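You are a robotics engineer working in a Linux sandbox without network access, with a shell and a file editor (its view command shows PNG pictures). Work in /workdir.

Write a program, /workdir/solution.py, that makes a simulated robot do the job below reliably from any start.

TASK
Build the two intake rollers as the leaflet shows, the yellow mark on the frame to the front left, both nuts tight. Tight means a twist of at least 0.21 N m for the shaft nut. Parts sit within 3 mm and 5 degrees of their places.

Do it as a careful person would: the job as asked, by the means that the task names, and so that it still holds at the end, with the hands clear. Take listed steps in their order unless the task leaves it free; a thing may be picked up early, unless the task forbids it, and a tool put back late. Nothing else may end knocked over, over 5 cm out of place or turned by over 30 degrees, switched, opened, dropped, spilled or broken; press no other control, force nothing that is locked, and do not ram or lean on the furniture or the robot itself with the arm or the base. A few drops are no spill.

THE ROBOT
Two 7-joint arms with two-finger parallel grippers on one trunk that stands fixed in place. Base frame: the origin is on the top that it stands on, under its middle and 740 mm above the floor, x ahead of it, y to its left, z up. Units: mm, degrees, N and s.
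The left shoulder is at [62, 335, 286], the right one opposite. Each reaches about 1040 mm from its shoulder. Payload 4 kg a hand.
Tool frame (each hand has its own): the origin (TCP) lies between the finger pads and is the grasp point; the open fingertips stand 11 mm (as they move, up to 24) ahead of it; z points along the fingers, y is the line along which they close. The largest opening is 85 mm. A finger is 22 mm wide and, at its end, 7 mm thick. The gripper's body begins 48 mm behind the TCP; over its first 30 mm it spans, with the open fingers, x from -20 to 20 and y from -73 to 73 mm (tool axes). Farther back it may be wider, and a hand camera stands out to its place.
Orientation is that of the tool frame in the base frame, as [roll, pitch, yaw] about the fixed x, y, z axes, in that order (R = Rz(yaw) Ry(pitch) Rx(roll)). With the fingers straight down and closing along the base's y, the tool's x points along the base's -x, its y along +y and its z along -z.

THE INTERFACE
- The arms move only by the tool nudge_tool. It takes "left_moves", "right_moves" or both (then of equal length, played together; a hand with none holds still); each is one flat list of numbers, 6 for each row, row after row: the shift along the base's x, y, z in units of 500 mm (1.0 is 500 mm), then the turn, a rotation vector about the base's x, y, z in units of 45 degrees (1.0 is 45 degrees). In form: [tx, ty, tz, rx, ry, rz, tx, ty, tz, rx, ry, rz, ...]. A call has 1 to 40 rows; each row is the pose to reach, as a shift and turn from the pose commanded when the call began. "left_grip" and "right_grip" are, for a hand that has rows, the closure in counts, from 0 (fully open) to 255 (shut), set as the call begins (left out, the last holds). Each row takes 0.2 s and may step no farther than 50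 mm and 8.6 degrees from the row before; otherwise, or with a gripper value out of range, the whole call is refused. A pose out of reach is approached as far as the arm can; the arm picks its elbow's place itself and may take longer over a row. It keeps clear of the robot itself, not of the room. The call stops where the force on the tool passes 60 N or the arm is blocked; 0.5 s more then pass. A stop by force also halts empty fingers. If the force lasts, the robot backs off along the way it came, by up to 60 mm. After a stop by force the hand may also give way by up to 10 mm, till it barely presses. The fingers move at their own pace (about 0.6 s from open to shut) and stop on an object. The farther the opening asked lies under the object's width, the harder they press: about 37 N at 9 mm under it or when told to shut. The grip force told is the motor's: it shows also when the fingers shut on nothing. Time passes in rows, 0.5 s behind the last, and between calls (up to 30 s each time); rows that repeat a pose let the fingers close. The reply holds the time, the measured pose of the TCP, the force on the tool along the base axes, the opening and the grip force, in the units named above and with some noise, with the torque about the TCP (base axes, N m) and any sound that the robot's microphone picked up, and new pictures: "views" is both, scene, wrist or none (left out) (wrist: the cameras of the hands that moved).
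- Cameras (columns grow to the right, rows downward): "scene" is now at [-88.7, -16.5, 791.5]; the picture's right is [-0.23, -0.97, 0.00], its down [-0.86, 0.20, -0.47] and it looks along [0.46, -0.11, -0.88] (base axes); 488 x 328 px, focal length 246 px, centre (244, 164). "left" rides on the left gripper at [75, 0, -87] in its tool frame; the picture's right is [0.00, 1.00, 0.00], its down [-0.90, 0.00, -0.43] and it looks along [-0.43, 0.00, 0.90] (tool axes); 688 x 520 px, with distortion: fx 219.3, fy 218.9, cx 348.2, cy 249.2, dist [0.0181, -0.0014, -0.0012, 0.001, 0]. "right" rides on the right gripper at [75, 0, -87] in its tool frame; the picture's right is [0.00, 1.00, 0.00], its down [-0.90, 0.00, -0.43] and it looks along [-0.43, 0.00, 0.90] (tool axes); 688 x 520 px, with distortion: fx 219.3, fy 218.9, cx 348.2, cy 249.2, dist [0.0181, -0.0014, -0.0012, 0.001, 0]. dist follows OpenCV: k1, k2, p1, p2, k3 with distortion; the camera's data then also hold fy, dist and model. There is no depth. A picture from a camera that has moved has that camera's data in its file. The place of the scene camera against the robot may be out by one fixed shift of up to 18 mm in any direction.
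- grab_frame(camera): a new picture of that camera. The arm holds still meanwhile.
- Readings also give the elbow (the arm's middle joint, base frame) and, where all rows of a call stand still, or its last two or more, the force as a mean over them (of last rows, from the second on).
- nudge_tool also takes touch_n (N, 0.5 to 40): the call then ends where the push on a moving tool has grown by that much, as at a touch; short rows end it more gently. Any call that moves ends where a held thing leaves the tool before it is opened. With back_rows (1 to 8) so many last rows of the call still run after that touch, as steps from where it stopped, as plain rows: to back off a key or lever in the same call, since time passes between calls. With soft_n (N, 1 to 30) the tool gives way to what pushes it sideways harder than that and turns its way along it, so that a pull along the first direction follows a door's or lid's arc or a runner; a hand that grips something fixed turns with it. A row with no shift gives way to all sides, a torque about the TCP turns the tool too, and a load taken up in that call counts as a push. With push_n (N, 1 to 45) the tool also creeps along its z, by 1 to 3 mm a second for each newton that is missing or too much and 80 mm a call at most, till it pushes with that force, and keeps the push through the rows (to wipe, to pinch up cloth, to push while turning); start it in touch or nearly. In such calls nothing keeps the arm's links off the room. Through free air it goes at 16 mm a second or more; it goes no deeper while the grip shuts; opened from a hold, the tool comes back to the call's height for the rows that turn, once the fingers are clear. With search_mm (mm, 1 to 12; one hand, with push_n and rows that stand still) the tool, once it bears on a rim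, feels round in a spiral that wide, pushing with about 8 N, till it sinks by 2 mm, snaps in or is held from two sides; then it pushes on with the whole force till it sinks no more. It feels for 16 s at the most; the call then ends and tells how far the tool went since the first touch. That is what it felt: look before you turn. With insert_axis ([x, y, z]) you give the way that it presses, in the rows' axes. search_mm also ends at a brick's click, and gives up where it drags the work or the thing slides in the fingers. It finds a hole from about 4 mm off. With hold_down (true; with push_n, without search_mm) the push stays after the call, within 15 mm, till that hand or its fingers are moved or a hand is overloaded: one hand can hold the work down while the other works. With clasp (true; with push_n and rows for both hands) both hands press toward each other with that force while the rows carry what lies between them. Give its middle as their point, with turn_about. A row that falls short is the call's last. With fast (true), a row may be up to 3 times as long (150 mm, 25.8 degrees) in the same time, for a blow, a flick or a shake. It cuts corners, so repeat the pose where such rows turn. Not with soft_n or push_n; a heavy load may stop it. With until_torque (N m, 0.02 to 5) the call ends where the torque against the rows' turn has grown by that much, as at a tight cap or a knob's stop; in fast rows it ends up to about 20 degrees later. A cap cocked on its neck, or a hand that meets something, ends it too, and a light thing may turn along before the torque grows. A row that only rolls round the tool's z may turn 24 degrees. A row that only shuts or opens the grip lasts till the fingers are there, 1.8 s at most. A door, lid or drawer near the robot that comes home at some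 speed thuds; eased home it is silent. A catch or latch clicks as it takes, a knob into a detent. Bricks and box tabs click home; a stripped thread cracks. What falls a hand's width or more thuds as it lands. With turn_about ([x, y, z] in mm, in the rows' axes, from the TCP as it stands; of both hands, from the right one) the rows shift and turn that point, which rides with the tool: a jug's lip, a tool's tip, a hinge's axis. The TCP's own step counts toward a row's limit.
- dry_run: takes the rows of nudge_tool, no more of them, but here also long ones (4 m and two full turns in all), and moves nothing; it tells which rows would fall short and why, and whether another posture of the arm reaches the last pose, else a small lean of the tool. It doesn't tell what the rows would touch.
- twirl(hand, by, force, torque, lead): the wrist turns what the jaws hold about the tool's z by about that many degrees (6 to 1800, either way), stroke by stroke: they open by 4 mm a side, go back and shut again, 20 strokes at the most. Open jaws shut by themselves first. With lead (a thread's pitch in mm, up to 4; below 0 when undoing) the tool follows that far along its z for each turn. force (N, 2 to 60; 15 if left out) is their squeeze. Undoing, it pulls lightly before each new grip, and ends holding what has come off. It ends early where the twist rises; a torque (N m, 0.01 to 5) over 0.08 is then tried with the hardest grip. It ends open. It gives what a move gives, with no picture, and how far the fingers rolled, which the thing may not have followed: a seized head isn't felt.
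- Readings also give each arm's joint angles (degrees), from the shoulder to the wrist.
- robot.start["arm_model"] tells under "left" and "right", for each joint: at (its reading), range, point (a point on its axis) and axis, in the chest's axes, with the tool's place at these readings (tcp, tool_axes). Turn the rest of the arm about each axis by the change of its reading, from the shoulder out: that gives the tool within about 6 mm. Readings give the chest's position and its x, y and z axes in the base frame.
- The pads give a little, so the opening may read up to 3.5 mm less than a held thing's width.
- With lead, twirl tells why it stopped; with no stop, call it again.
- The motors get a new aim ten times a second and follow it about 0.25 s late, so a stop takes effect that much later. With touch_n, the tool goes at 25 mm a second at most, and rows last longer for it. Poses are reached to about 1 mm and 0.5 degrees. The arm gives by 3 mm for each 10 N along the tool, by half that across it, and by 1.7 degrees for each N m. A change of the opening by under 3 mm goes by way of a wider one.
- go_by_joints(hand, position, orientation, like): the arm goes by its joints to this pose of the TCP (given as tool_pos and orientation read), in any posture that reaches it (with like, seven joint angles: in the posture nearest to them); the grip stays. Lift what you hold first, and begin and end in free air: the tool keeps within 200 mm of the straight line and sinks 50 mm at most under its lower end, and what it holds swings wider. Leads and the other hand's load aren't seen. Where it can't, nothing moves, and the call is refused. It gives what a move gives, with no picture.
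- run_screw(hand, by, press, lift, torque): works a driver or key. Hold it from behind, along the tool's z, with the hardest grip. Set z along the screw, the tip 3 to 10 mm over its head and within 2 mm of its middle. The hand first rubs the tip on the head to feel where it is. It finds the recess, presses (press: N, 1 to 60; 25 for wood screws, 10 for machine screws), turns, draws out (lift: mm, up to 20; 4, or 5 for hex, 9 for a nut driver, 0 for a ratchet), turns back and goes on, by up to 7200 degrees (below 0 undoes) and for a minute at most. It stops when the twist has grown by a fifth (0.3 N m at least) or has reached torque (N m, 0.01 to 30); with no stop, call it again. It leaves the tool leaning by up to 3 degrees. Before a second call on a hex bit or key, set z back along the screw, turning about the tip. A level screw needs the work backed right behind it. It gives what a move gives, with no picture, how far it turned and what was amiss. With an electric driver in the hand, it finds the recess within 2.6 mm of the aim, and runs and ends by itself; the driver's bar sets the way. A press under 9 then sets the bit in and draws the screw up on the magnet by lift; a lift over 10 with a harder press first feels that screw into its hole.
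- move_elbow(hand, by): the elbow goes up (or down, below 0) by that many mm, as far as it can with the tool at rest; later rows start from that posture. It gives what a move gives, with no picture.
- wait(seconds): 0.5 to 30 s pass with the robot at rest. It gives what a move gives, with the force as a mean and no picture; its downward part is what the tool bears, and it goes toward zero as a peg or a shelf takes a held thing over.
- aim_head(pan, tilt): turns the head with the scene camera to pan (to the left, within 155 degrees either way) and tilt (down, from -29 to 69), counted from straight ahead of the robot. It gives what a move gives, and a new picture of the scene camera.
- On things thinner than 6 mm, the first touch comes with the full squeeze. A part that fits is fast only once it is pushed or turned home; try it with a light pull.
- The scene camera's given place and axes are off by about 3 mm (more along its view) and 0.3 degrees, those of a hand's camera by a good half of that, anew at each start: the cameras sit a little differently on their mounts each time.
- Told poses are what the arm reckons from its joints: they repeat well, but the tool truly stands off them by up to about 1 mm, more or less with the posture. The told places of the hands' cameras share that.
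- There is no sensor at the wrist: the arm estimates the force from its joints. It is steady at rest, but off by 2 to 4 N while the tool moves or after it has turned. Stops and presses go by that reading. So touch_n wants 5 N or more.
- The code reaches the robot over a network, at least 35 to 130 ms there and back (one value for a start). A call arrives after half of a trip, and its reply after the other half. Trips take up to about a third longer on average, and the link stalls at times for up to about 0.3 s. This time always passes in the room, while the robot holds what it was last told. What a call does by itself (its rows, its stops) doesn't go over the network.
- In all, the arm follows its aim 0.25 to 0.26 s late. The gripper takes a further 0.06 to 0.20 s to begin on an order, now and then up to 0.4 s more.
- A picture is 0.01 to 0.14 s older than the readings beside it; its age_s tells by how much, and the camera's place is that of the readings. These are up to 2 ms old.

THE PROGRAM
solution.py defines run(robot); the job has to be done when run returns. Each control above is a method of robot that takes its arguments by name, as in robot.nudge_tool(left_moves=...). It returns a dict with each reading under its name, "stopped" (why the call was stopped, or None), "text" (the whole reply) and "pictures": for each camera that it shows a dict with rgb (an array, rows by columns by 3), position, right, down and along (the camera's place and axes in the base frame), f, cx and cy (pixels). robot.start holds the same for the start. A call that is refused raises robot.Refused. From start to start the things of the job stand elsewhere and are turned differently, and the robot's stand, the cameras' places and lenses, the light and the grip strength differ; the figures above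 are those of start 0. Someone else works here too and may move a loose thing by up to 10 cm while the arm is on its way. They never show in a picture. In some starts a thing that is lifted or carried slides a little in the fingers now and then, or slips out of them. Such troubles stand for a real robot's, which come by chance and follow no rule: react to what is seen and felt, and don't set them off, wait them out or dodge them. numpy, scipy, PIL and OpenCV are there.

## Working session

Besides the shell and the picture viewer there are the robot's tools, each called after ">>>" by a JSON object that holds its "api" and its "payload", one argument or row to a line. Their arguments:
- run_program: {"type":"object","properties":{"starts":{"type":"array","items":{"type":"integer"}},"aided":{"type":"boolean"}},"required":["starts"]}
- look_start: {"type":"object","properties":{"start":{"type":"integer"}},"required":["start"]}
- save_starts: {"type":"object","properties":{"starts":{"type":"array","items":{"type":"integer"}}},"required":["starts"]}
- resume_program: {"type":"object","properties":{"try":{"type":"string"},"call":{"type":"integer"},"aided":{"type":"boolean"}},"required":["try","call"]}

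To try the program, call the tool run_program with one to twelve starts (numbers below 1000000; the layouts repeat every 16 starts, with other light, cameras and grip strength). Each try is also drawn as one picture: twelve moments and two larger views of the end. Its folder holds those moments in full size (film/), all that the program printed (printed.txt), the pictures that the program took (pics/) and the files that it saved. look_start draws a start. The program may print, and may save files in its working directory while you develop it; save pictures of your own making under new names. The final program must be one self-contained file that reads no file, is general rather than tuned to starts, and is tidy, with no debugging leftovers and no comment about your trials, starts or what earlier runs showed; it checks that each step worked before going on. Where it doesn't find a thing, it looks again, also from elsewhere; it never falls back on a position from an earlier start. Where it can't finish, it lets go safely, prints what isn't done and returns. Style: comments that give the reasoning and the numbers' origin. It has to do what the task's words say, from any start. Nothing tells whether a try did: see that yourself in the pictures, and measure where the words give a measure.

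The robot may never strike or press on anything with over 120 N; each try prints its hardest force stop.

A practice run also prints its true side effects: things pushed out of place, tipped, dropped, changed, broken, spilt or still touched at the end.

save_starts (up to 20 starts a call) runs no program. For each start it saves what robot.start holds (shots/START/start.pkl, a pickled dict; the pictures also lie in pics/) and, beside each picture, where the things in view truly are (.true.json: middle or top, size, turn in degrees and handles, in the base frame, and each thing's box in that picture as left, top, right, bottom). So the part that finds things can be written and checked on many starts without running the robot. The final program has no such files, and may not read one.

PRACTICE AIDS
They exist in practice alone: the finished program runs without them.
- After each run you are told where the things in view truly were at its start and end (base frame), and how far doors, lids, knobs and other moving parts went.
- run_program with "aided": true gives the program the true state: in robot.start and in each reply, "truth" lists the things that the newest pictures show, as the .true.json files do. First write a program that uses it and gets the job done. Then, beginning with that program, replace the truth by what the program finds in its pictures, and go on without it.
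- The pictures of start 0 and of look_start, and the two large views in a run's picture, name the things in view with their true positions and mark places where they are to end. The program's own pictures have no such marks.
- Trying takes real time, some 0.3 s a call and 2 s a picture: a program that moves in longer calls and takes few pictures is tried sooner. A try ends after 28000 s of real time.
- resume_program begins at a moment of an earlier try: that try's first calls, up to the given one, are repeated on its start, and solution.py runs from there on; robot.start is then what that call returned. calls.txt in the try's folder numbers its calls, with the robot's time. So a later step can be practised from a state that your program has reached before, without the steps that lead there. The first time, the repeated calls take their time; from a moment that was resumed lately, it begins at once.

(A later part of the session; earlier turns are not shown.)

View /workdir/dev/a.png

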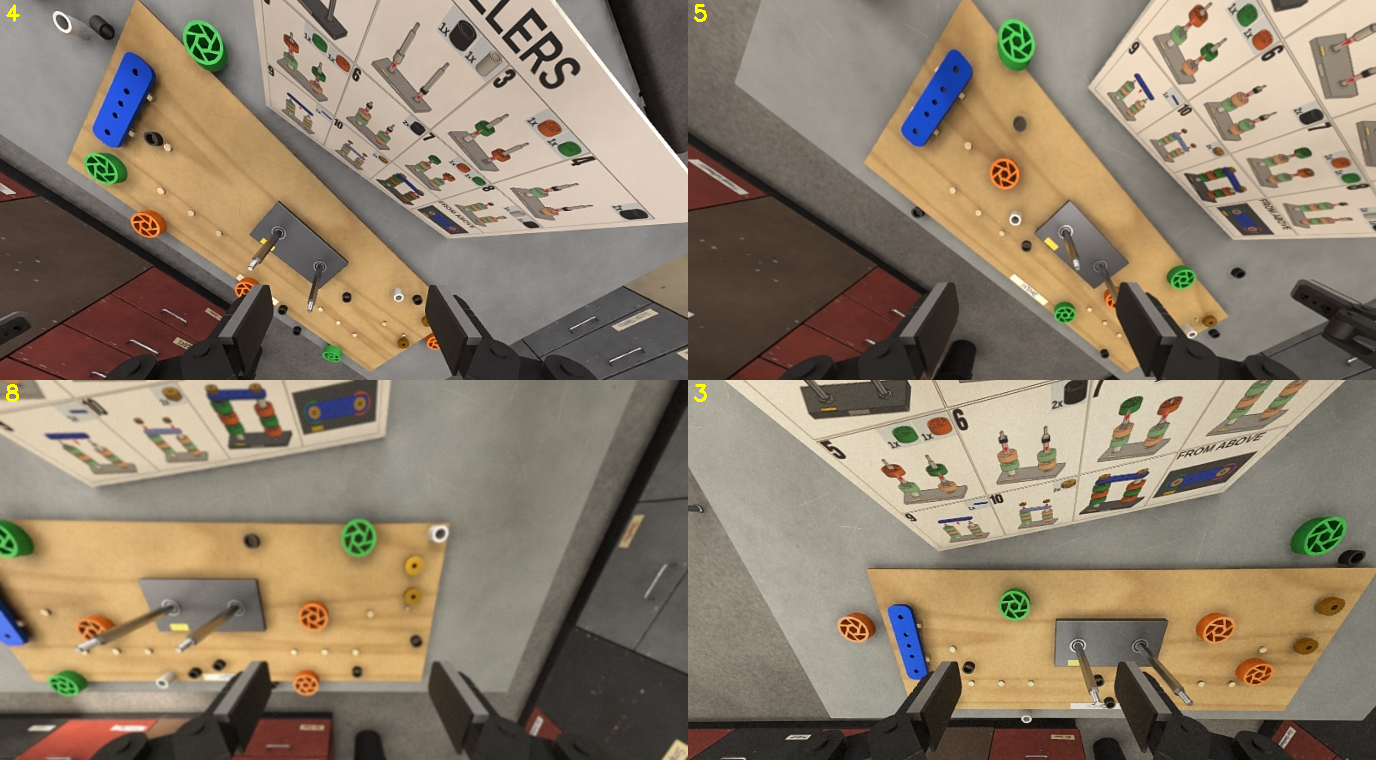

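```bash
cd /workdir; cat > dev/base.py <<'E'
import numpy as np, cv2, pickle, time
from scipy.spatial.transform import Rotation as Rot

def unit(v):
    v=np.asarray(v,float); return v/np.linalg.norm(v)
def down(yaw):
    return Rot.from_euler('xyz',[180,0,yaw],degrees=True).as_matrix()
CAM_P=np.array([75.,0,-87]); 
CAM_R=np.array([[0,1,0],[-0.9035,0,-0.4286],[-0.4286,0,0.9035]]).T
def tool_for_cam(pos,target,updir):
    a=unit(np.array(target,float)-pos); r=unit(np.cross(a,updir)); d=np.cross(a,r)
    R=np.array([r,d,a]).T@CAM_R.T
    return np.array(pos,float)-R@CAM_P,R
class Bot:
    def __init__(s,robot):
        s.r=robot; s.last=robot.start
    def pose(s,h):
        return np.array(s.last[h+'_tool_pos'],float), Rot.from_euler('xyz',s.last[h+'_orientation'],degrees=True).as_matrix()
    def call(s,name,**k):
        t=time.time()
        r=getattr(s.r,name)(**k)
        if 'left_tool_pos' in r: s.last=r
        s.dt=time.time()-t
        return r
    def show(s,h,tag=''):
        r=s.last
        print(tag,h,'t',r['clock'],'dt %.1f'%s.dt,r[h+'_tool_pos'],r[h+'_orientation'],'F',r[h+'_wrist_force'],'T',r[h+'_torque'],'op',r[h+'_opening'],r[h+'_grip_force'],'stop:',r['stopped'])
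    def move(s,h,p=None,R=None,grip=None,step=40,hold=0,show=True,astep=8,**k):
        p0,R0=s.pose(h)
        d=np.zeros(3) if p is None else np.array(p,float)-p0
        w=np.zeros(3) if R is None else Rot.from_matrix(R@R0.T).as_rotvec(degrees=True)
        return s.rel(h,d,w,grip,step,hold,show,astep,**k)
    def rel(s,h,d=(0,0,0),w=(0,0,0),grip=None,step=40,hold=0,show=True,astep=8,**k):
        d=np.array(d,float); w=np.array(w,float)
        n=int(max(1,np.ceil(np.linalg.norm(d)/step),np.ceil(np.linalg.norm(w)/astep)))
        rows=[np.r_[d/500,w/45]*min(1,(i+1)/n) for i in range(n+hold)]
        k[h+'_moves']=[float(x) for x in np.ravel(rows)]
        if grip is not None: k[h+'_grip']=int(grip)
        r=s.call('nudge_tool',**k)
        if show: s.show(h,'mv')
        return r
    def pic(s,c):
        r=s.call('grab_frame',camera=c); return r['pictures'][c]
E
cat dev/base.py > solution.py; cat >> solution.py <<'E'
def run(robot):
    b=Bot(robot)
    b.move('right',[400,-300,330])
    b.move('left',[450,100,330],down(90))
    print(b.last['text'])
    b.move('left',[450,100,330],down(0))
    print(b.last['text'])
    b.pic('left')
    print(b.last['text'], b.last.keys())
    for pos,tg in [([430,90,330],[230,90,130]),([390,200,230],[270,200,60]),([390,0,230],[270,0,60]),([340,200,300],[200,200,170]),([340,0,300],[200,0,170])]:
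        p,R=tool_for_cam(np.array(pos,float),tg,[1,0,0])
        print(p)
    b.move('left',[380,100,260],down(0)); b.pic('left')
    b.move('left',[360,220,140],down(0)); b.pic('left')
    b.move('left',[360,220,60],down(0)); b.pic('left')
    b.move('left',[360,110,60],down(0)); b.pic('left')
    b.move('left',[360,110,300],down(0))
    b.move('left',[450,100,330],down(90))
    b.move('left',[450,100,330],down(180))
    for pos,tg in [([430,90,400],[230,90,130]),([350,90,340],[200,90,170])]:
        p,R=tool_for_cam(np.array(pos,float),tg,[0,0,1])
        print(p)
        b.move('left',p,R); b.pic('left')
    b.move('left',[500,140,300],down(180)); b.pic('left')
    b.move('left',[500,140,230],down(180)); b.pic('left')
    b.move('left',[420,449,230],down(180)); 
    b.move('left',[420,449,60],down(180)); b.pic('left')
    b.move('left',[480,449,50],down(180)); b.pic('left')
    b.move('left',[640,419,55],down(180)); b.pic('left')
    b.move('left',[700,180,55],down(180)); b.pic('left')
    b.move('right',[540,-265,80],down(180)); b.pic('right')
    b.pic('scene')
E
```

```text
(no output)
```

>>> {"api": "run_program", "payload": {
  "starts": [1],
  "aided": true
}}

```text
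start 1: the program ran to its end; ended at 34 s after 35 calls; force stops 0; side effects: none; picture: runs/003_start1/film.png
truly, at the start (base frame, mm): long spacer middle [570.0, 99.0, 24.0], turned 19.0 degrees; green intake wheel middle [420.0, -75.0, 21.0], turned 107.0 degrees; short spacer middle [644.0, 215.0, 18.0], turned -24.0 degrees; orange intake wheel middle [582.0, 419.0, 21.0], turned 140.0 degrees; short spacer middle [697.0, 379.0, 6.0], turned 54.0 degrees; green intake wheel middle [475.0, 539.0, 10.0], turned -94.0 degrees; short spacer middle [634.0, 27.0, 18.0], turned -48.0 degrees; short spacer middle [645.0, 153.0, 18.0], turned -44.0 degrees; orange intake wheel middle [654.0, -68.0, 21.0], turned -111.0 degrees; short spacer middle [477.0, -173.0, 18.0], turned 16.0 degrees; green intake wheel middle [679.0, -203.0, 17.0], turned 147.0 degrees; short spacer middle [349.0, 257.0, 6.0], turned -116.0 degrees; orange intake wheel middle [603.0, 320.0, 21.0], turned 63.0 degrees; long spacer middle [331.0, 300.0, 11.0], turned 91.0 degrees; side plate middle [495.0, -265.0, 26.0], turned -180.0 degrees; shaft nut middle [406.0, 449.0, 19.0], turned -165.0 degrees
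truly, at the end (base frame, mm): long spacer middle [570.0, 99.0, 24.0], turned 19.0 degrees; green intake wheel middle [420.0, -75.0, 21.0], turned 107.0 degrees; short spacer middle [644.0, 215.0, 18.0], turned -24.0 degrees; orange intake wheel middle [582.0, 419.0, 21.0], turned 140.0 degrees; short spacer middle [697.0, 379.0, 6.0], turned 54.0 degrees; short spacer middle [634.0, 27.0, 18.0], turned -48.0 degrees; short spacer middle [645.0, 153.0, 18.0], turned -44.0 degrees; orange intake wheel middle [654.0, -68.0, 21.0], turned -111.0 degrees; short spacer middle [477.0, -173.0, 18.0], turned 16.0 degrees; green intake wheel middle [679.0, -203.0, 17.0], turned 147.0 degrees; orange intake wheel middle [603.0, 320.0, 21.0], turned 63.0 degrees; side plate middle [495.0, -265.0, 26.0], turned -180.0 degrees; intake kit board middle [515.0, 90.0, 11.0], turned 90.0 degrees; intake frame middle [495.0, 90.0, 90.0], turned 90.0 degrees; intake leaflet middle [219.0, 9.0, 133.0], turned 86.0 degrees
ctures'])
[330.13969336  90.         273.23686172]
[301.23610045 200.         157.0952344 ]
[301.23610045   0.         157.0952344 ]
[238.10721626 200.         246.97174967]
[238.10721626   0.         246.97174967]
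mv left t 6.6 dt 0.7 [445.5, 126.5, 331.5] [179.7, 0.3, 100.3] F [-0.5, -0.2, 0.3] T [0.15, 0.01, -0.09] op 85.1 0.0 stop: None
mv left t 7.5 dt 0.7 [443.3, 127.2, 329.1] [179.6, 0.3, 99.4] F [-0.9, 0.3, -0.9] T [0.01, -0.04, -0.05] op 85.1 0.1 stop: None
mv left t 8.4 dt 1.1 [442.2, 128.2, 326.1] [179.6, 0.3, 98.9] F [-0.7, 0.5, -0.9] T [-0.08, 0.01, -0.02] op 85.1 0.0 stop: None
mv left t 9.2 dt 0.9 [440.2, 127.4, 322.7] [179.6, 0.8, 97.9] F [-1.5, -0.5, -0.3] T [0.07, -0.15, -0.06] op 85.1 0.1 stop: None
mv left t 10.2 dt 1.2 [439.0, 127.3, 322.9] [179.5, 0.8, 97.4] F [-0.2, 0.1, 0.0] T [0.09, 0.05, -0.03] op 85.1 0.1 stop: None
mv left t 10.9 dt 0.9 [438.9, 126.6, 321.9] [179.6, 0.8, 97.4] F [-1.4, -0.1, -0.1] T [0.06, -0.13, 0.02] op 85.1 0.0 stop: None
mv left t 13.7 dt 3.4 [450.3, 99.3, 330.8] [179.6, -0.4, -180.0] F [0.0, 1.1, -0.2] T [-0.09, -0.07, -0.03] op 85.1 0.1 stop: None
[388.56668936  90.         292.86729967]
mv left t 15.9 dt 2.2 [401.9, 92.8, 300.3] [-179.2, -45.8, 179.6] F [0.6, -0.2, 0.7] T [0.13, -0.01, -0.04] op 85.1 0.1 stop: None
[299.57651826  90.         236.79337618]
mv left t 17.4 dt 1.8 [299.4, 90.9, 237.1] [179.1, -66.7, -178.9] F [0.6, 0.7, 2.2] T [0.17, -0.22, 0.15] op 85.1 0.0 stop: None
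mv left t 19.9 dt 1.8 [500.3, 139.0, 300.6] [179.7, 0.0, 179.8] F [-0.7, 1.1, -0.6] T [-0.26, -0.26, 0.08] op 85.1 0.1 stop: None
mv left t 21.0 dt 1.2 [500.1, 139.5, 229.9] [-179.9, 0.0, 179.8] F [-0.4, 0.1, 0.1] T [-0.06, -0.11, 0.03] op 85.1 0.0 stop: None
mv left t 24.0 dt 3.5 [420.5, 449.3, 229.4] [-179.8, -0.2, -179.8] F [-1.4, 1.1, 0.3] T [-0.2, -0.21, -0.07] op 85.1 0.0 stop: None
mv left t 26.4 dt 2.5 [419.1, 450.2, 60.3] [-179.9, 0.0, -179.8] F [-0.5, 0.9, -0.6] T [-0.12, -0.14, -0.01] op 85.1 0.0 stop: None
mv left t 27.5 dt 1.1 [480.6, 447.9, 50.2] [-179.8, -0.1, 179.7] F [-2.1, 1.9, -1.0] T [-0.28, -0.34, -0.03] op 85.1 0.0 stop: None
mv left t 29.2 dt 1.8 [639.4, 419.0, 54.4] [179.7, -0.1, -179.8] F [-1.2, 0.8, -0.6] T [-0.1, -0.14, 0.05] op 85.1 0.0 stop: None
mv left t 31.4 dt 2.4 [699.6, 180.3, 55.4] [179.9, 0.1, 179.8] F [-0.5, 1.4, 1.0] T [-0.3, -0.1, 0.03] op 85.1 0.0 stop: None
mv right t 33.7 dt 2.3 [540.6, -264.4, 79.9] [180.0, 0.0, 179.9] F [-5.0, -3.1, 0.3] T [0.41, -0.58, -0.02] op 85.1 0.0 stop: None
```

```bash
cd /workdir; ls runs/003_start1 runs/003_start1/pics; head -c 2500 runs/003_start1/printed.txt; head -5 runs/003_start1/calls.txt | cut -c1-300; cat runs/003_start1/pics/*.true.json 2>/dev/null| grep -o '{"name": "intake[^}]*}' | sed 's/"box.*//' | sort | uniq
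```

```text
runs/003_start1:
calls.txt
film
film.png
pics
printed.txt
solution.py

runs/003_start1/pics:
000_left.json
000_left.png
000_right.json
000_right.png
000_scene.json
000_scene.png
005_left.json
005_left.png
007_left.json
007_left.png
009_left.json
009_left.png
011_left.json
011_left.png
013_left.json
013_left.png
020_left.json
020_left.png
022_left.json
022_left.png
024_left.json
024_left.png
027_left.json
027_left.png
031_left.json
031_left.png
033_left.json
033_left.png
035_left.json
035_left.png
038_left.json
038_left.png
040_right.json
040_right.png
041_scene.json
041_scene.png
mv right t 2.1 dt 1.7 [399.5, -300.0, 330.3] [179.9, 0.1, -180.0] F [-2.1, -3.0, -1.3] T [0.35, -0.04, -0.02] op 85.1 0.0 stop: None
mv left t 4.9 dt 2.7 [447.5, 127.2, 332.5] [179.8, 0.3, 100.7] F [0.4, 0.2, -0.4] T [-0.04, 0.02, 0.03] op 85.1 0.0 stop: None
clock: 4.9
left_tool_pos: [447.5, 127.2, 332.5]
left_orientation: [179.8, 0.3, 100.7]
left_wrist_force: [0.4, 0.2, -0.4]
left_torque: [-0.04, 0.02, 0.03]
left_opening: 85.1
left_grip_force: 0.0
left_joint angles: [-9.2, 61.5, -115.9, 79.7, 63.4, 117.3, 175.5]
left_elbow: [419.9, 403.0, 492.0]
left hand out of reach, approached as far as the arm can: row 11 (row 11: joint 6, 7 at its end (1 is at the shoulder); short by 8.0 mm and 3.0 degrees)
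right_tool_pos: [400.0, -300.4, 330.2]
right_orientation: [180.0, 0.1, -180.0]
right_wrist_force: [-3.4, -1.9, 0.2]
right_torque: [0.11, -0.22, -0.07]
right_opening: 85.1
right_grip_force: 0.1
right_joint angles: [5.7, 4.5, 1.0, 97.5, -0.1, 77.9, 175.3]
right_elbow: [94.1, -331.8, 705.1]
left joints allow a turn about the tool's z of: [0.0, -360.0]
chest position: [-0.1, 0.0, 285.7]
chest axes: [[1.0, -0.0001, 0.0], [0.0001, 1.0, 0.0], [0.0, 0.0, 1.0]]
head pan, tilt: [20.7, 52.5]
mv left t 5.7 dt 1.1 [446.8, 126.8, 332.6] [179.7, 0.3, 100.8] F [-0.8, 0.9, 1.3] T [-0.09, -0.08, -0.01] op 85.1 0.1 stop: None
clock: 5.7
left_tool_pos: [446.8, 126.8, 332.6]
left_orientation: [179.7, 0.3, 100.8]
left_wrist_force: [-0.8, 0.9, 1.3]
left_torque: [-0.09, -0.08, -0.01]
left_opening: 85.1
left_grip_force: 0.1
left_joint angles: [-9.3, 61.4, -115.8, 80.0, 63.3, 117.1, 175.2]
left_elbow: [419.1, 402.9, 492.0]
left hand out of reach, approached as far as the arm can: row 1 (row 1: joint 6, 7 at its end (1 is at the shoulder); short by 2.0 mm and 7.0 degrees)
right_tool_pos: [400.0, -300.4, 330.1]
right_orientation: [180.0, 0.1, -180.0]
right_wrist_force: [-3.4, -1.8, 0.3]
right_torque: [0.12, -0.25, -0.11]
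right_opening: 85.1
right_grip_force: 0.1
right_joint angles: [5.7, 4.5, 1.0, 97.5, -0.1, 77.9, 175.4]
right_elbow: [94.1, -331.8, 705.1]
left joints allow a turn about the tool's z of: [0.0, -360.0]
chest position: [-0.1, 0.0, 285.7]
chest axes: [[1.0, 0.0, 0.0], [0.0, 1.0, 0.0], [0.0, 0.0, 1.0]]
head pan, tilt: [20.7, 52.5]
clock: 5.7
left_tool_pos: [446.8, 126.8, 332.6]
left_orientation: [179.7, 0.3, 100.8]
left_wrist_force: [-0.8, 0.9, 1.3]
left_torque: [-0.09, -0.08, -0.01]
left_opening: 85.1
left_grip_force: 0.1
left_joint angles: [-9.3, 61.4, -115.8, 80.0, 63.3, 117.1 2.1 s nudge_tool
2 4.9 s nudge_tool
3 5.7 s nudge_tool
4 5.8 s grab_frame
5 6.6 s nudge_tool
```

View /workdir/runs/003_start1/film.png

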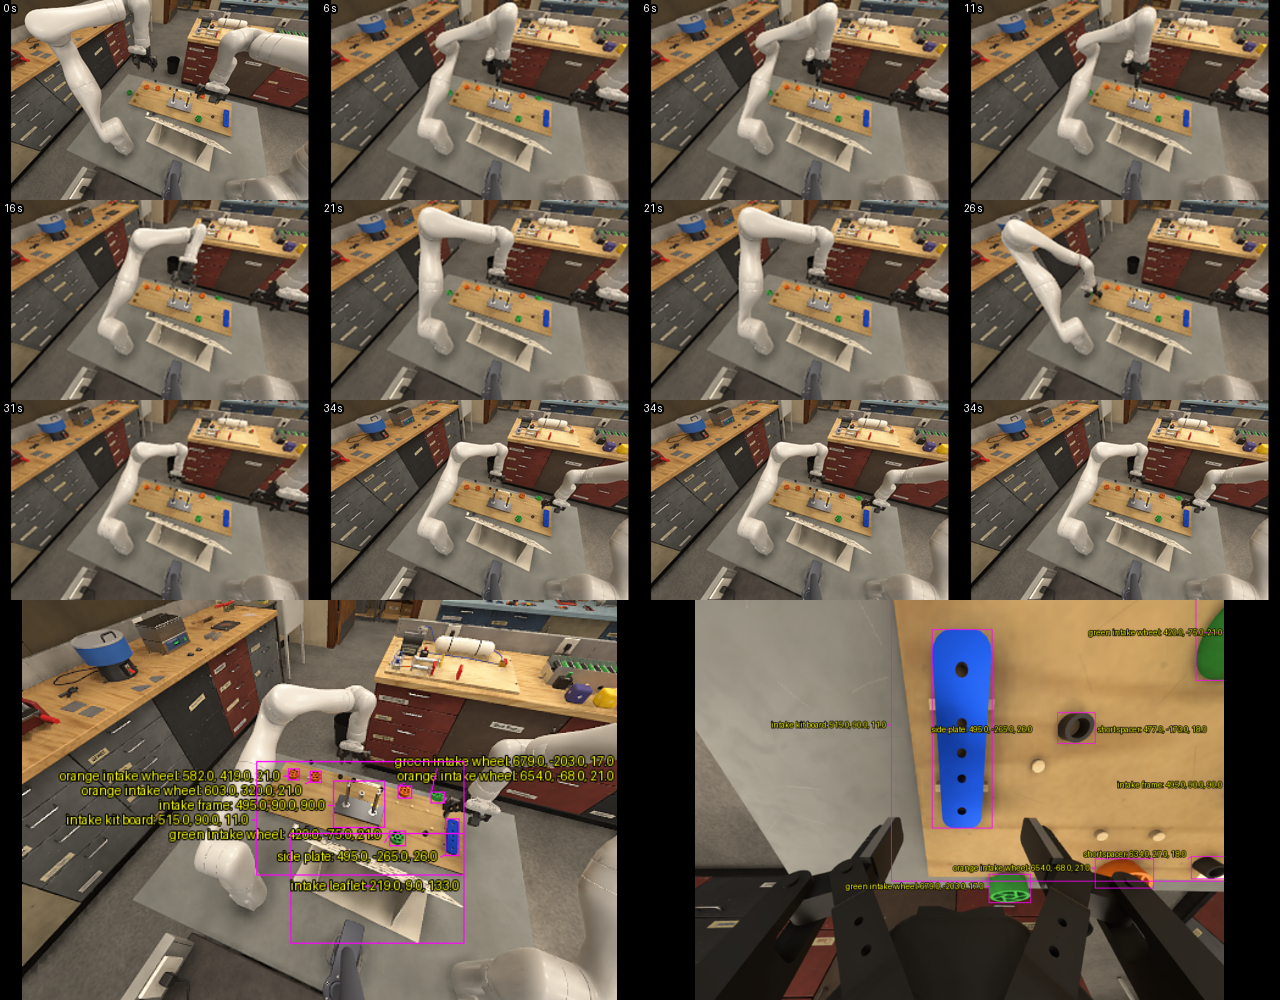

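```bash
cd /workdir; cat > dev/mont.py <<'E'
import sys, cv2, numpy as np
# usage: mont.py out cols scale x0,y0,x1,y1 files...
out,cols,sc,crop=sys.argv[1],int(sys.argv[2]),float(sys.argv[3]),sys.argv[4]
ims=[]
for f in sys.argv[5:]:
    c=crop
    if ':' in f: f,c=f.split(':')
    im=cv2.imread(f)
    if c!='-':
        x0,y0,x1,y1=map(int,c.split(',')); im=im[y0:y1,x0:x1]
    im=cv2.resize(im,None,fx=sc,fy=sc,interpolation=cv2.INTER_CUBIC if sc>1 else cv2.INTER_AREA)
    cv2.putText(im,f.split('/')[-1][:-4],(3,12),0,0.4,(0,255,255),1)
    ims.append(im)
H=max(i.shape[0] for i in ims); W=max(i.shape[1] for i in ims)
rows=-(-len(ims)//cols); M=np.zeros((rows*H,cols*W,3),np.uint8)
for k,i in enumerate(ims): M[k//cols*H:k//cols*H+i.shape[0],k%cols*W:k%cols*W+i.shape[1]]=i
cv2.imwrite(out,M)
E
P=runs/003_start1/pics; python3 dev/mont.py dev/a.png 1 2 0,0,688,400 $P/022_left.png;  python3 dev/mont.py dev/b.png 2 1 0,0,688,400 $P/020_left.png $P/027_left.png $P/031_left.png $P/033_left.png $P/035_left.png $P/038_left.png
```

```text
(no output)
```

View /workdir/dev/a.png

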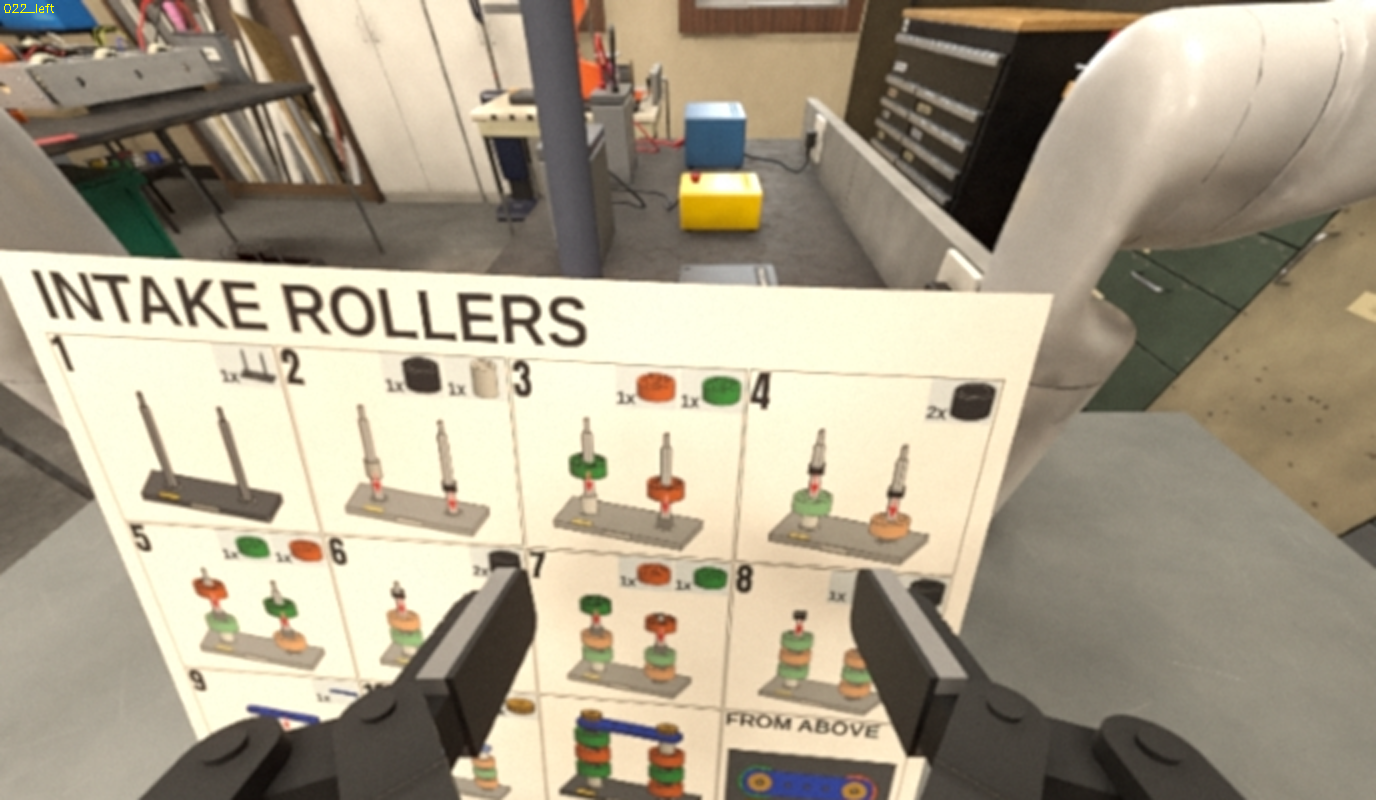

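View /workdir/dev/b.png

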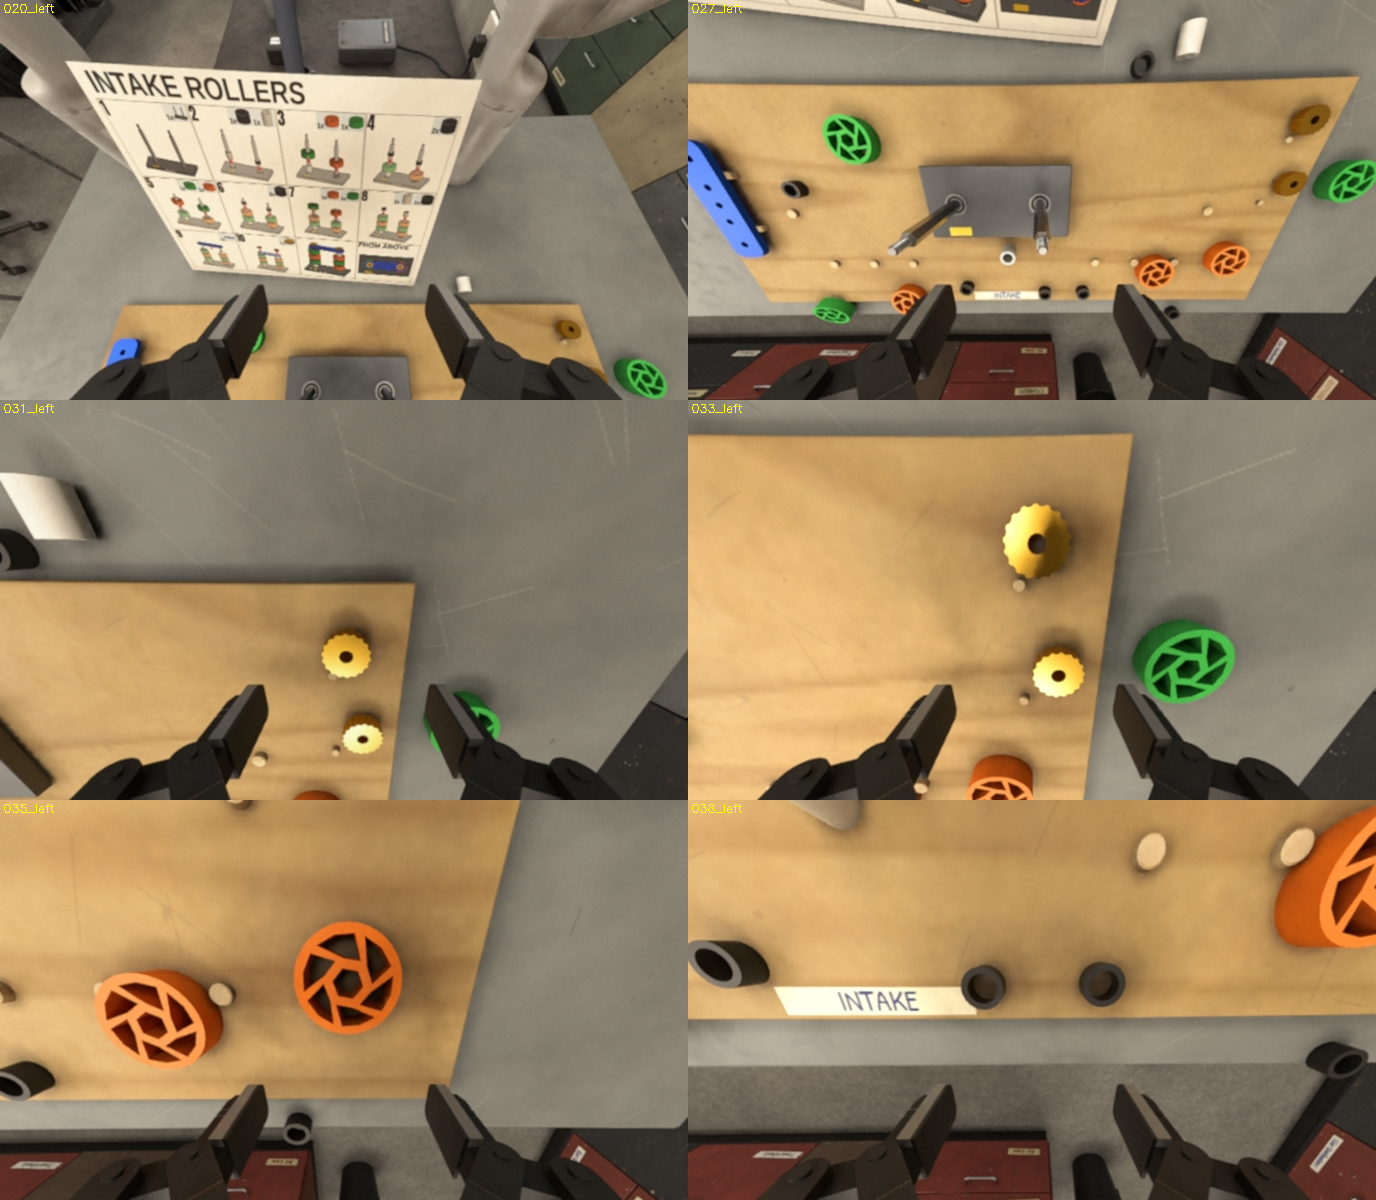

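```bash
cd /workdir; cat > dev/cam.py <<'E'
import json, numpy as np, cv2
def load(p):
    c=json.load(open(p+'.json')); c['rgb']=cv2.imread(p+'.png')[:,:,::-1].copy(); return c
def K(c): return np.array([[c['f'],0,c['cx']],[0,c.get('fy',c['f']),c['cy']],[0,0,1.]]), np.array(c.get('dist',[0]*5),float)
def RR(c): return np.array([c['right'],c['down'],c['along']],float)
def rays(c,uv):
    k,d=K(c); n=cv2.undistortPointsIter(np.array(uv,float).reshape(-1,1,2),k,d,None,None,(3,30,1e-9)).reshape(-1,2)
    return np.c_[n,np.ones(len(n))]@RR(c)
def onz(c,uv,z):
    r=rays(c,uv); p=np.array(c['position']); return p+r*((z-p[2])/r[:,2:3])
def proj(c,P):
    P=np.asarray(P,float); q=(P-np.array(c['position']))@RR(c).T
    x=q[...,0]/q[...,2]; y=q[...,1]/q[...,2]; k,d=K(c); r2=x*x+y*y
    f=1+d[0]*r2+d[1]*r2*r2+d[4]*r2**3
    xd=x*f+2*d[2]*x*y+d[3]*(r2+2*x*x); yd=y*f+d[2]*(r2+2*y*y)+2*d[3]*x*y
    return np.stack([k[0,0]*xd+k[0,2],k[1,1]*yd+k[1,2]],-1)
def tri(cs,uvs):
    A=np.zeros((3,3)); b=np.zeros(3)
    for c,uv in zip(cs,uvs):
        r=rays(c,[uv])[0]; r/=np.linalg.norm(r); M=np.eye(3)-np.outer(r,r); A+=M; b+=M@np.array(c['position'])
    return np.linalg.solve(A,b)
def plane(c,o,ex,ey,w,h,res):
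    u=(np.arange(int(w/res))+.5)*res-w/2; v=(np.arange(int(h/res))+.5)*res-h/2
    P=np.array(o,float)+u[None,:,None]*np.array(ex,float)+v[:,None,None]*np.array(ey,float)
    m=proj(c,P).astype(np.float32)
    return cv2.remap(c['rgb'],m[...,0],m[...,1],cv2.INTER_CUBIC)
E
python3 - <<'E'
import sys; sys.path.insert(0,'dev')
from cam import *
a=load('runs/003_start1/pics/020_left'); b=load('runs/003_start1/pics/022_left'); c=load('runs/003_start1/pics/027_left')
print(tri([a,b],[(480,80),(526,147)]), tri([a,c],[(414,285),(414,45)]), onz(a,[(192,268),(414,285)],2), onz(a,[(66,62),(480,80)],265))
print(tri([a,b],[(101,100),(24,166)]))
E
```

```text
[186.09282434 217.94857286 268.62645185] [336.98906415 205.31896831  28.65430029] [[ 299.10739525 -214.79708266    2.        ]
 [ 331.63124971  213.30239268    2.        ]] [[ 150.78124531 -201.03833316  265.        ]
 [ 178.97441971  221.03933256  265.        ]]
[ 174.82008141 -180.25141687  242.73898137]
```

```bash
cd /workdir; cat dev/base.py > solution.py; cat >> solution.py <<'E'
def run(robot):
    b=Bot(robot)
    print(robot.start['truth'])
    h='right'
    b.move('left',[450,450,330])
    b.move(h,[450,-100,330],down(270))
    b.move(h,[450,-100,330],down(0))
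    a=np.radians(-4.3); ex=np.array([-np.sin(a),np.cos(a),0]); fw=np.array([np.cos(a),np.sin(a),0])
    up=-0.5*fw+[0,0,0.866]; n=0.866*fw+[0,0,0.5]; o=np.array([320,0,2.])
    for v in (210,125,45):
        for u in (-150,-50,50,150)[::1 if v!=125 else -1]:
            tg=o+u*ex+v*up
            p,R=tool_for_cam(tg+n*145+up*15,tg+up*15,[0,0,-1])
            b.move(h,p,R); b.pic(h)
    print(b.last['truth'])
    b.move(h,[330,100,300],down(0))
    b.move(h,[420,40,200],down(0)); b.pic(h)
    b.move(h,[420,40,130],down(0)); b.pic(h)
    b.move(h,[420,140,130],down(0)); b.pic(h)
    b.move(h,[420,90,200],down(0))
    b.move(h,[520,90,200],down(0)); b.pic(h)
    b.move(h,[560,90,220],down(270))
    b.move(h,[620,90,220],down(180))
    b.move(h,[620,90,120],down(180)); b.pic(h)
    for y in (40,140):
      for pos,tg in [([555,y,200],[495,y,140]),([595,y,160],[495,y,70])]:
        p,R=tool_for_cam(np.array(pos,float),tg,[0,0,1])
        print(p)
        b.move(h,p,R); b.pic(h)
    print(b.last['truth'])
    print(b.call('dry_run',right_moves=[0,0,0.3,0,0,0, 1,0,0.3,0,0,0]))
E
```

```text
(no output)
```

>>> {"api": "run_program", "payload": {
  "starts": [1],
  "aided": true
}}

```text
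start 1: the program ran to its end; ended at 32 s after 50 calls; force stops 0; side effects: none; picture: runs/004_start1/film.png
truly, at the start (base frame, mm): long spacer middle [570.0, 99.0, 24.0], turned 19.0 degrees; green intake wheel middle [420.0, -75.0, 21.0], turned 107.0 degrees; short spacer middle [644.0, 215.0, 18.0], turned -24.0 degrees; orange intake wheel middle [582.0, 419.0, 21.0], turned 140.0 degrees; short spacer middle [697.0, 379.0, 6.0], turned 54.0 degrees; green intake wheel middle [475.0, 539.0, 10.0], turned -94.0 degrees; short spacer middle [634.0, 27.0, 18.0], turned -48.0 degrees; short spacer middle [645.0, 153.0, 18.0], turned -44.0 degrees; orange intake wheel middle [654.0, -68.0, 21.0], turned -111.0 degrees; short spacer middle [477.0, -173.0, 18.0], turned 16.0 degrees; green intake wheel middle [679.0, -203.0, 17.0], turned 147.0 degrees; short spacer middle [349.0, 257.0, 6.0], turned -116.0 degrees; orange intake wheel middle [603.0, 320.0, 21.0], turned 63.0 degrees; long spacer middle [331.0, 300.0, 11.0], turned 91.0 degrees; side plate middle [495.0, -265.0, 26.0], turned -180.0 degrees; shaft nut middle [406.0, 449.0, 19.0], turned -165.0 degrees
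truly, at the end (base frame, mm): long spacer middle [570.0, 99.0, 24.0], turned 19.0 degrees; green intake wheel middle [420.0, -75.0, 21.0], turned 107.0 degrees; short spacer middle [644.0, 215.0, 18.0], turned -24.0 degrees; orange intake wheel middle [582.0, 419.0, 21.0], turned 140.0 degrees; short spacer middle [697.0, 379.0, 6.0], turned 54.0 degrees; green intake wheel middle [475.0, 539.0, 10.0], turned -94.0 degrees; short spacer middle [634.0, 27.0, 18.0], turned -48.0 degrees; short spacer middle [645.0, 153.0, 18.0], turned -44.0 degrees; orange intake wheel middle [654.0, -68.0, 21.0], turned -111.0 degrees; short spacer middle [477.0, -173.0, 18.0], turned 16.0 degrees; green intake wheel middle [679.0, -203.0, 17.0], turned 147.0 degrees; short spacer middle [349.0, 257.0, 6.0], turned -116.0 degrees; orange intake wheel middle [603.0, 320.0, 21.0], turned 63.0 degrees; long spacer middle [331.0, 300.0, 11.0], turned 91.0 degrees; side plate middle [495.0, -265.0, 26.0], turned -180.0 degrees; shaft nut middle [406.0, 449.0, 19.0], turned -165.0 degrees
ure reaches the last pose from here)', 'right hand would fall short': 'row 1, 2 (row 1: joint 4 at its end (1 is at the shoulder); short by 130.0 mm and 0.0 degrees; no clear posture reaches the last pose from here)', 'truth': [{'name': 'long spacer', 'centre': [570.0, 99.0, 24.0], 'size': [22.0, 22.0, 25.0], 'yaw': 19.0, 'tilt': 0, 'foot_top_z': [12.0, 37.0]}, {'name': 'green intake wheel', 'centre': [420.0, -75.0, 21.0], 'size': [51.0, 50.0, 19.0], 'yaw': 107.0, 'tilt': 0, 'foot_top_z': [12.0, 31.0]}, {'name': 'short spacer', 'centre': [644.0, 215.0, 18.0], 'size': [22.0, 22.0, 13.0], 'yaw': -24.0, 'tilt': 0, 'foot_top_z': [12.0, 24.0]}, {'name': 'orange intake wheel', 'centre': [582.0, 419.0, 21.0],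 'size': [51.0, 50.0, 19.0], 'yaw': 140.0, 'tilt': 0, 'foot_top_z': [12.0, 31.0]}, {'name': 'short spacer', 'centre': [697.0, 379.0, 6.0], 'size': [22.0, 22.0, 13.0], 'yaw': 54.0, 'tilt': 180, 'foot_top_z': [0.0, 13.0]}, {'name': 'green intake wheel', 'centre': [475.0, 539.0, 10.0], 'size': [51.0, 50.0, 19.0], 'yaw': -94.0, 'tilt': 0, 'foot_top_z': [0.0, 19.0]}, {'name': 'short spacer', 'centre': [634.0, 27.0, 18.0], 'size': [22.0, 22.0, 13.0], 'yaw': -48.0, 'tilt': 0, 'foot_top_z': [12.0, 24.0]}, {'name': 'short spacer', 'centre': [645.0, 153.0, 18.0], 'size': [22.0, 22.0, 13.0], 'yaw': -44.0, 'tilt': 0, 'foot_top_z': [12.0, 24.0]}, {'name': 'orange intake wheel', 'centre': [654.0, -68.0, 21.0], 'size': [51.0, 50.0, 19.0], 'yaw': -111.0, 'tilt': 0, 'foot_top_z': [12.0, 31.0]}, {'name': 'short spacer', 'centre': [477.0, -173.0, 18.0], 'size': [22.0, 22.0, 13.0], 'yaw': 16.0, 'tilt': 0, 'foot_top_z': [12.0, 24.0]}, {'name': 'green intake wheel', 'centre': [679.0, -203.0, 17.0], 'size': [51.0, 50.0, 19.0], 'yaw': 147.0, 'tilt': 19, 'foot_top_z': [-3.0, 37.0]}, {'name': 'short spacer', 'centre': [349.0, 257.0, 6.0], 'size': [22.0, 22.0, 13.0], 'yaw': -116.0, 'tilt': 0, 'foot_top_z': [0.0, 13.0]}, {'name': 'orange intake wheel', 'centre': [603.0, 320.0, 21.0], 'size': [51.0, 50.0, 19.0], 'yaw': 63.0, 'tilt': 0, 'foot_top_z': [12.0, 31.0]}, {'name': 'long spacer', 'centre': [331.0, 300.0, 11.0], 'size': [22.0, 22.0, 25.0], 'yaw': 91.0, 'tilt': 90, 'foot_top_z': [-2.0, 23.0]}, {'name': 'side plate', 'centre': [495.0, -265.0, 26.0], 'size': [150.0, 38.0, 8.0], 'yaw': -180.0, 'tilt': 0, 'foot_top_z': [22.0, 30.0]}, {'name': 'shaft nut', 'centre': [406.0, 449.0, 19.0], 'size': [30.0, 30.0, 14.0], 'yaw': -165.0, 'tilt': 0, 'foot_top_z': [12.0, 26.0]}], 'pictures': {}}
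```

```bash
cd /workdir; ls runs/004_start1/pics/*.png | xargs -n1 basename | tr '\n' ' '; grep -o "{'name': 'intake[^}]*}" runs/004_start1/printed.txt | sort | uniq;  grep -o "'name': '[^']*'" runs/004_start1/printed.txt | sort | uniq -c; tail -1 runs/004_start1/printed.txt | cut -c1-500; python3 - <<'E'
import sys,glob; sys.path.insert(0,'dev')
from cam import *
fs=sorted(glob.glob('runs/004_start1/pics/*_right.png'))[1:]
a=np.radians(-4.3); ex=np.array([-np.sin(a),np.cos(a),0]); fw=np.array([np.cos(a),np.sin(a),0])
up=-0.5*fw+[0,0,0.866]; n=0.866*fw+[0,0,0.5]; o=np.array([320,0,2.])
k=0; rows=[]
for v in (210,125,45):
    r=[]
    for u in (-150,-50,50,150)[::1 if v!=125 else -1]:
        r.append(plane(load(fs[k][:-4]),o+u*ex+v*up,ex,-up,110,96,0.3)); k+=1
    rows.append(np.hstack(r[::1 if v!=125 else -1]))
cv2.imwrite('dev/a.png',np.vstack(rows)[:,:,::-1])
E
```

```text
000_left.png 000_right.png 000_scene.png 006_right.png 008_right.png 010_right.png 012_right.png 015_right.png 017_right.png 019_right.png 021_right.png 023_right.png 025_right.png 028_right.png 030_right.png 033_right.png 035_right.png 037_right.png 041_right.png 046_right.png 048_right.png 050_right.png 052_right.png 055_right.png      12 'name': 'green intake wheel'
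      8 'name': 'long spacer'
     12 'name': 'orange intake wheel'
      4 'name': 'shaft nut'
     24 'name': 'short spacer'
      4 'name': 'side plate'
{'stopped': None, 'text': 'right hand would fall short: row 1, 2 (row 1: joint 4 at its end (1 is at the shoulder); short by 130.0 mm and 0.0 degrees; no clear posture reaches the last pose from here)', 'right hand would fall short': 'row 1, 2 (row 1: joint 4 at its end (1 is at the shoulder); short by 130.0 mm and 0.0 degrees; no clear posture reaches the last pose from here)', 'truth': [{'name': 'long spacer', 'centre': [570.0, 99.0, 24.0], 'size': [22.0, 22.0, 25.0], 'yaw': 19.0, 'tilt': 0, '
```

View /workdir/dev/a.png

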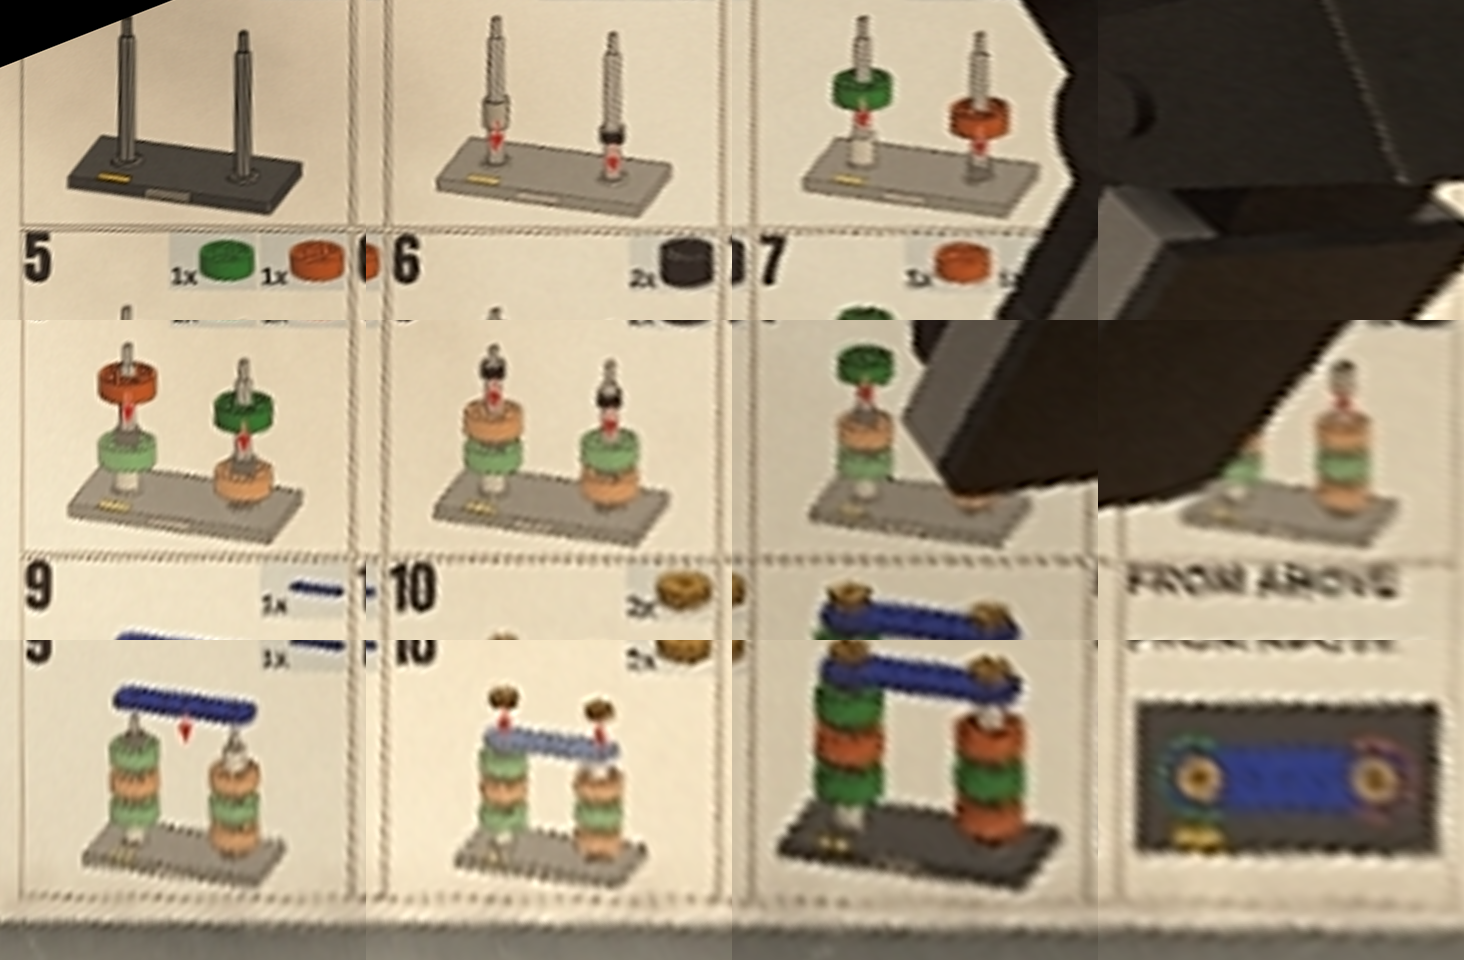

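```bash
cd /workdir; P=runs/004_start1/pics; python3 dev/mont.py dev/b.png 3 1.5 190,60,510,380 $P/035_right.png $P/037_right.png $P/041_right.png $P/048_right.png $P/050_right.png $P/052_right.png; grep "^mv" runs/004_start1/printed.txt | cut -c1-80 | tail -22
```

```text
mv right t 9.7 dt 1.0 [418.0, -86.2, 317.1] [178.9, 2.9, -91.3] F [-2.5, -2.9, -
mv right t 10.6 dt 1.0 [412.3, -79.1, 311.8] [178.1, 3.7, -89.4] F [-3.2, -1.5, 
mv right t 11.5 dt 1.0 [408.6, -76.4, 308.5] [177.9, 4.2, -88.4] F [-2.1, -2.8, 
mv right t 12.3 dt 0.9 [405.0, -76.7, 306.1] [177.7, 5.0, -87.2] F [-2.5, 0.0, -
mv right t 13.2 dt 1.0 [402.2, -76.8, 303.6] [177.6, 5.0, -86.7] F [-1.9, -0.4, 
mv right t 14.1 dt 0.7 [399.7, -77.8, 300.7] [177.5, 5.5, -85.7] F [-2.8, -0.6, 
mv right t 15.0 dt 0.8 [397.7, -77.2, 298.7] [177.4, 6.0, -85.2] F [-4.0, -1.4, 
mv right t 15.9 dt 0.8 [395.5, -76.0, 295.4] [177.3, 6.3, -84.4] F [-2.7, -0.9, 
mv right t 16.8 dt 0.7 [393.5, -72.9, 293.3] [177.2, 6.8, -83.9] F [-0.9, -2.0, 
mv right t 17.6 dt 1.0 [392.6, -71.7, 292.8] [177.1, 6.8, -83.4] F [-2.9, 0.0, -
mv right t 18.4 dt 0.9 [391.3, -71.3, 291.8] [177.2, 6.7, -83.3] F [-1.5, -0.2, 
mv right t 19.3 dt 0.9 [391.1, -70.2, 291.0] [177.1, 6.7, -82.9] F [-4.0, 0.1, -
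mv right t 20.2 dt 1.0 [390.7, -69.2, 290.3] [177.5, 6.8, -82.5] F [-3.3, -0.7, 
mv right t 21.1 dt 1.0 [389.4, -68.8, 288.9] [177.5, 6.8, -82.5] F [-1.3, -1.5, 
mv right t 21.9 dt 1.4 [388.9, -67.4, 287.8] [178.0, 6.9, -81.9] F [-3.8, -1.7, 
mv right t 22.8 dt 0.9 [395.1, -59.9, 283.8] [178.0, 6.6, -82.9] F [-2.8, -0.7, 
mv right t 26.4 dt 2.8 [614.9, 87.4, 220.7] [179.7, 0.1, -178.4] F [-1.8, -2.0, 
mv right t 27.7 dt 2.0 [621.1, 89.2, 119.1] [-179.7, 0.2, -179.9] F [-3.4, -0.6,
mv right t 29.1 dt 1.6 [602.1, 82.6, 116.7] [179.8, -9.4, -179.8] F [-0.2, -3.2,
mv right t 30.1 dt 1.0 [599.9, 80.8, 115.5] [179.5, -10.1, -179.8] F [-0.2, -1.2
mv right t 30.9 dt 0.7 [598.5, 80.9, 115.8] [179.8, -10.6, -179.8] F [1.0, -2.3,
mv right t 31.9 dt 0.8 [597.4, 80.5, 115.0] [179.5, -11.0, 179.8] F [0.6, -3.7, 
```

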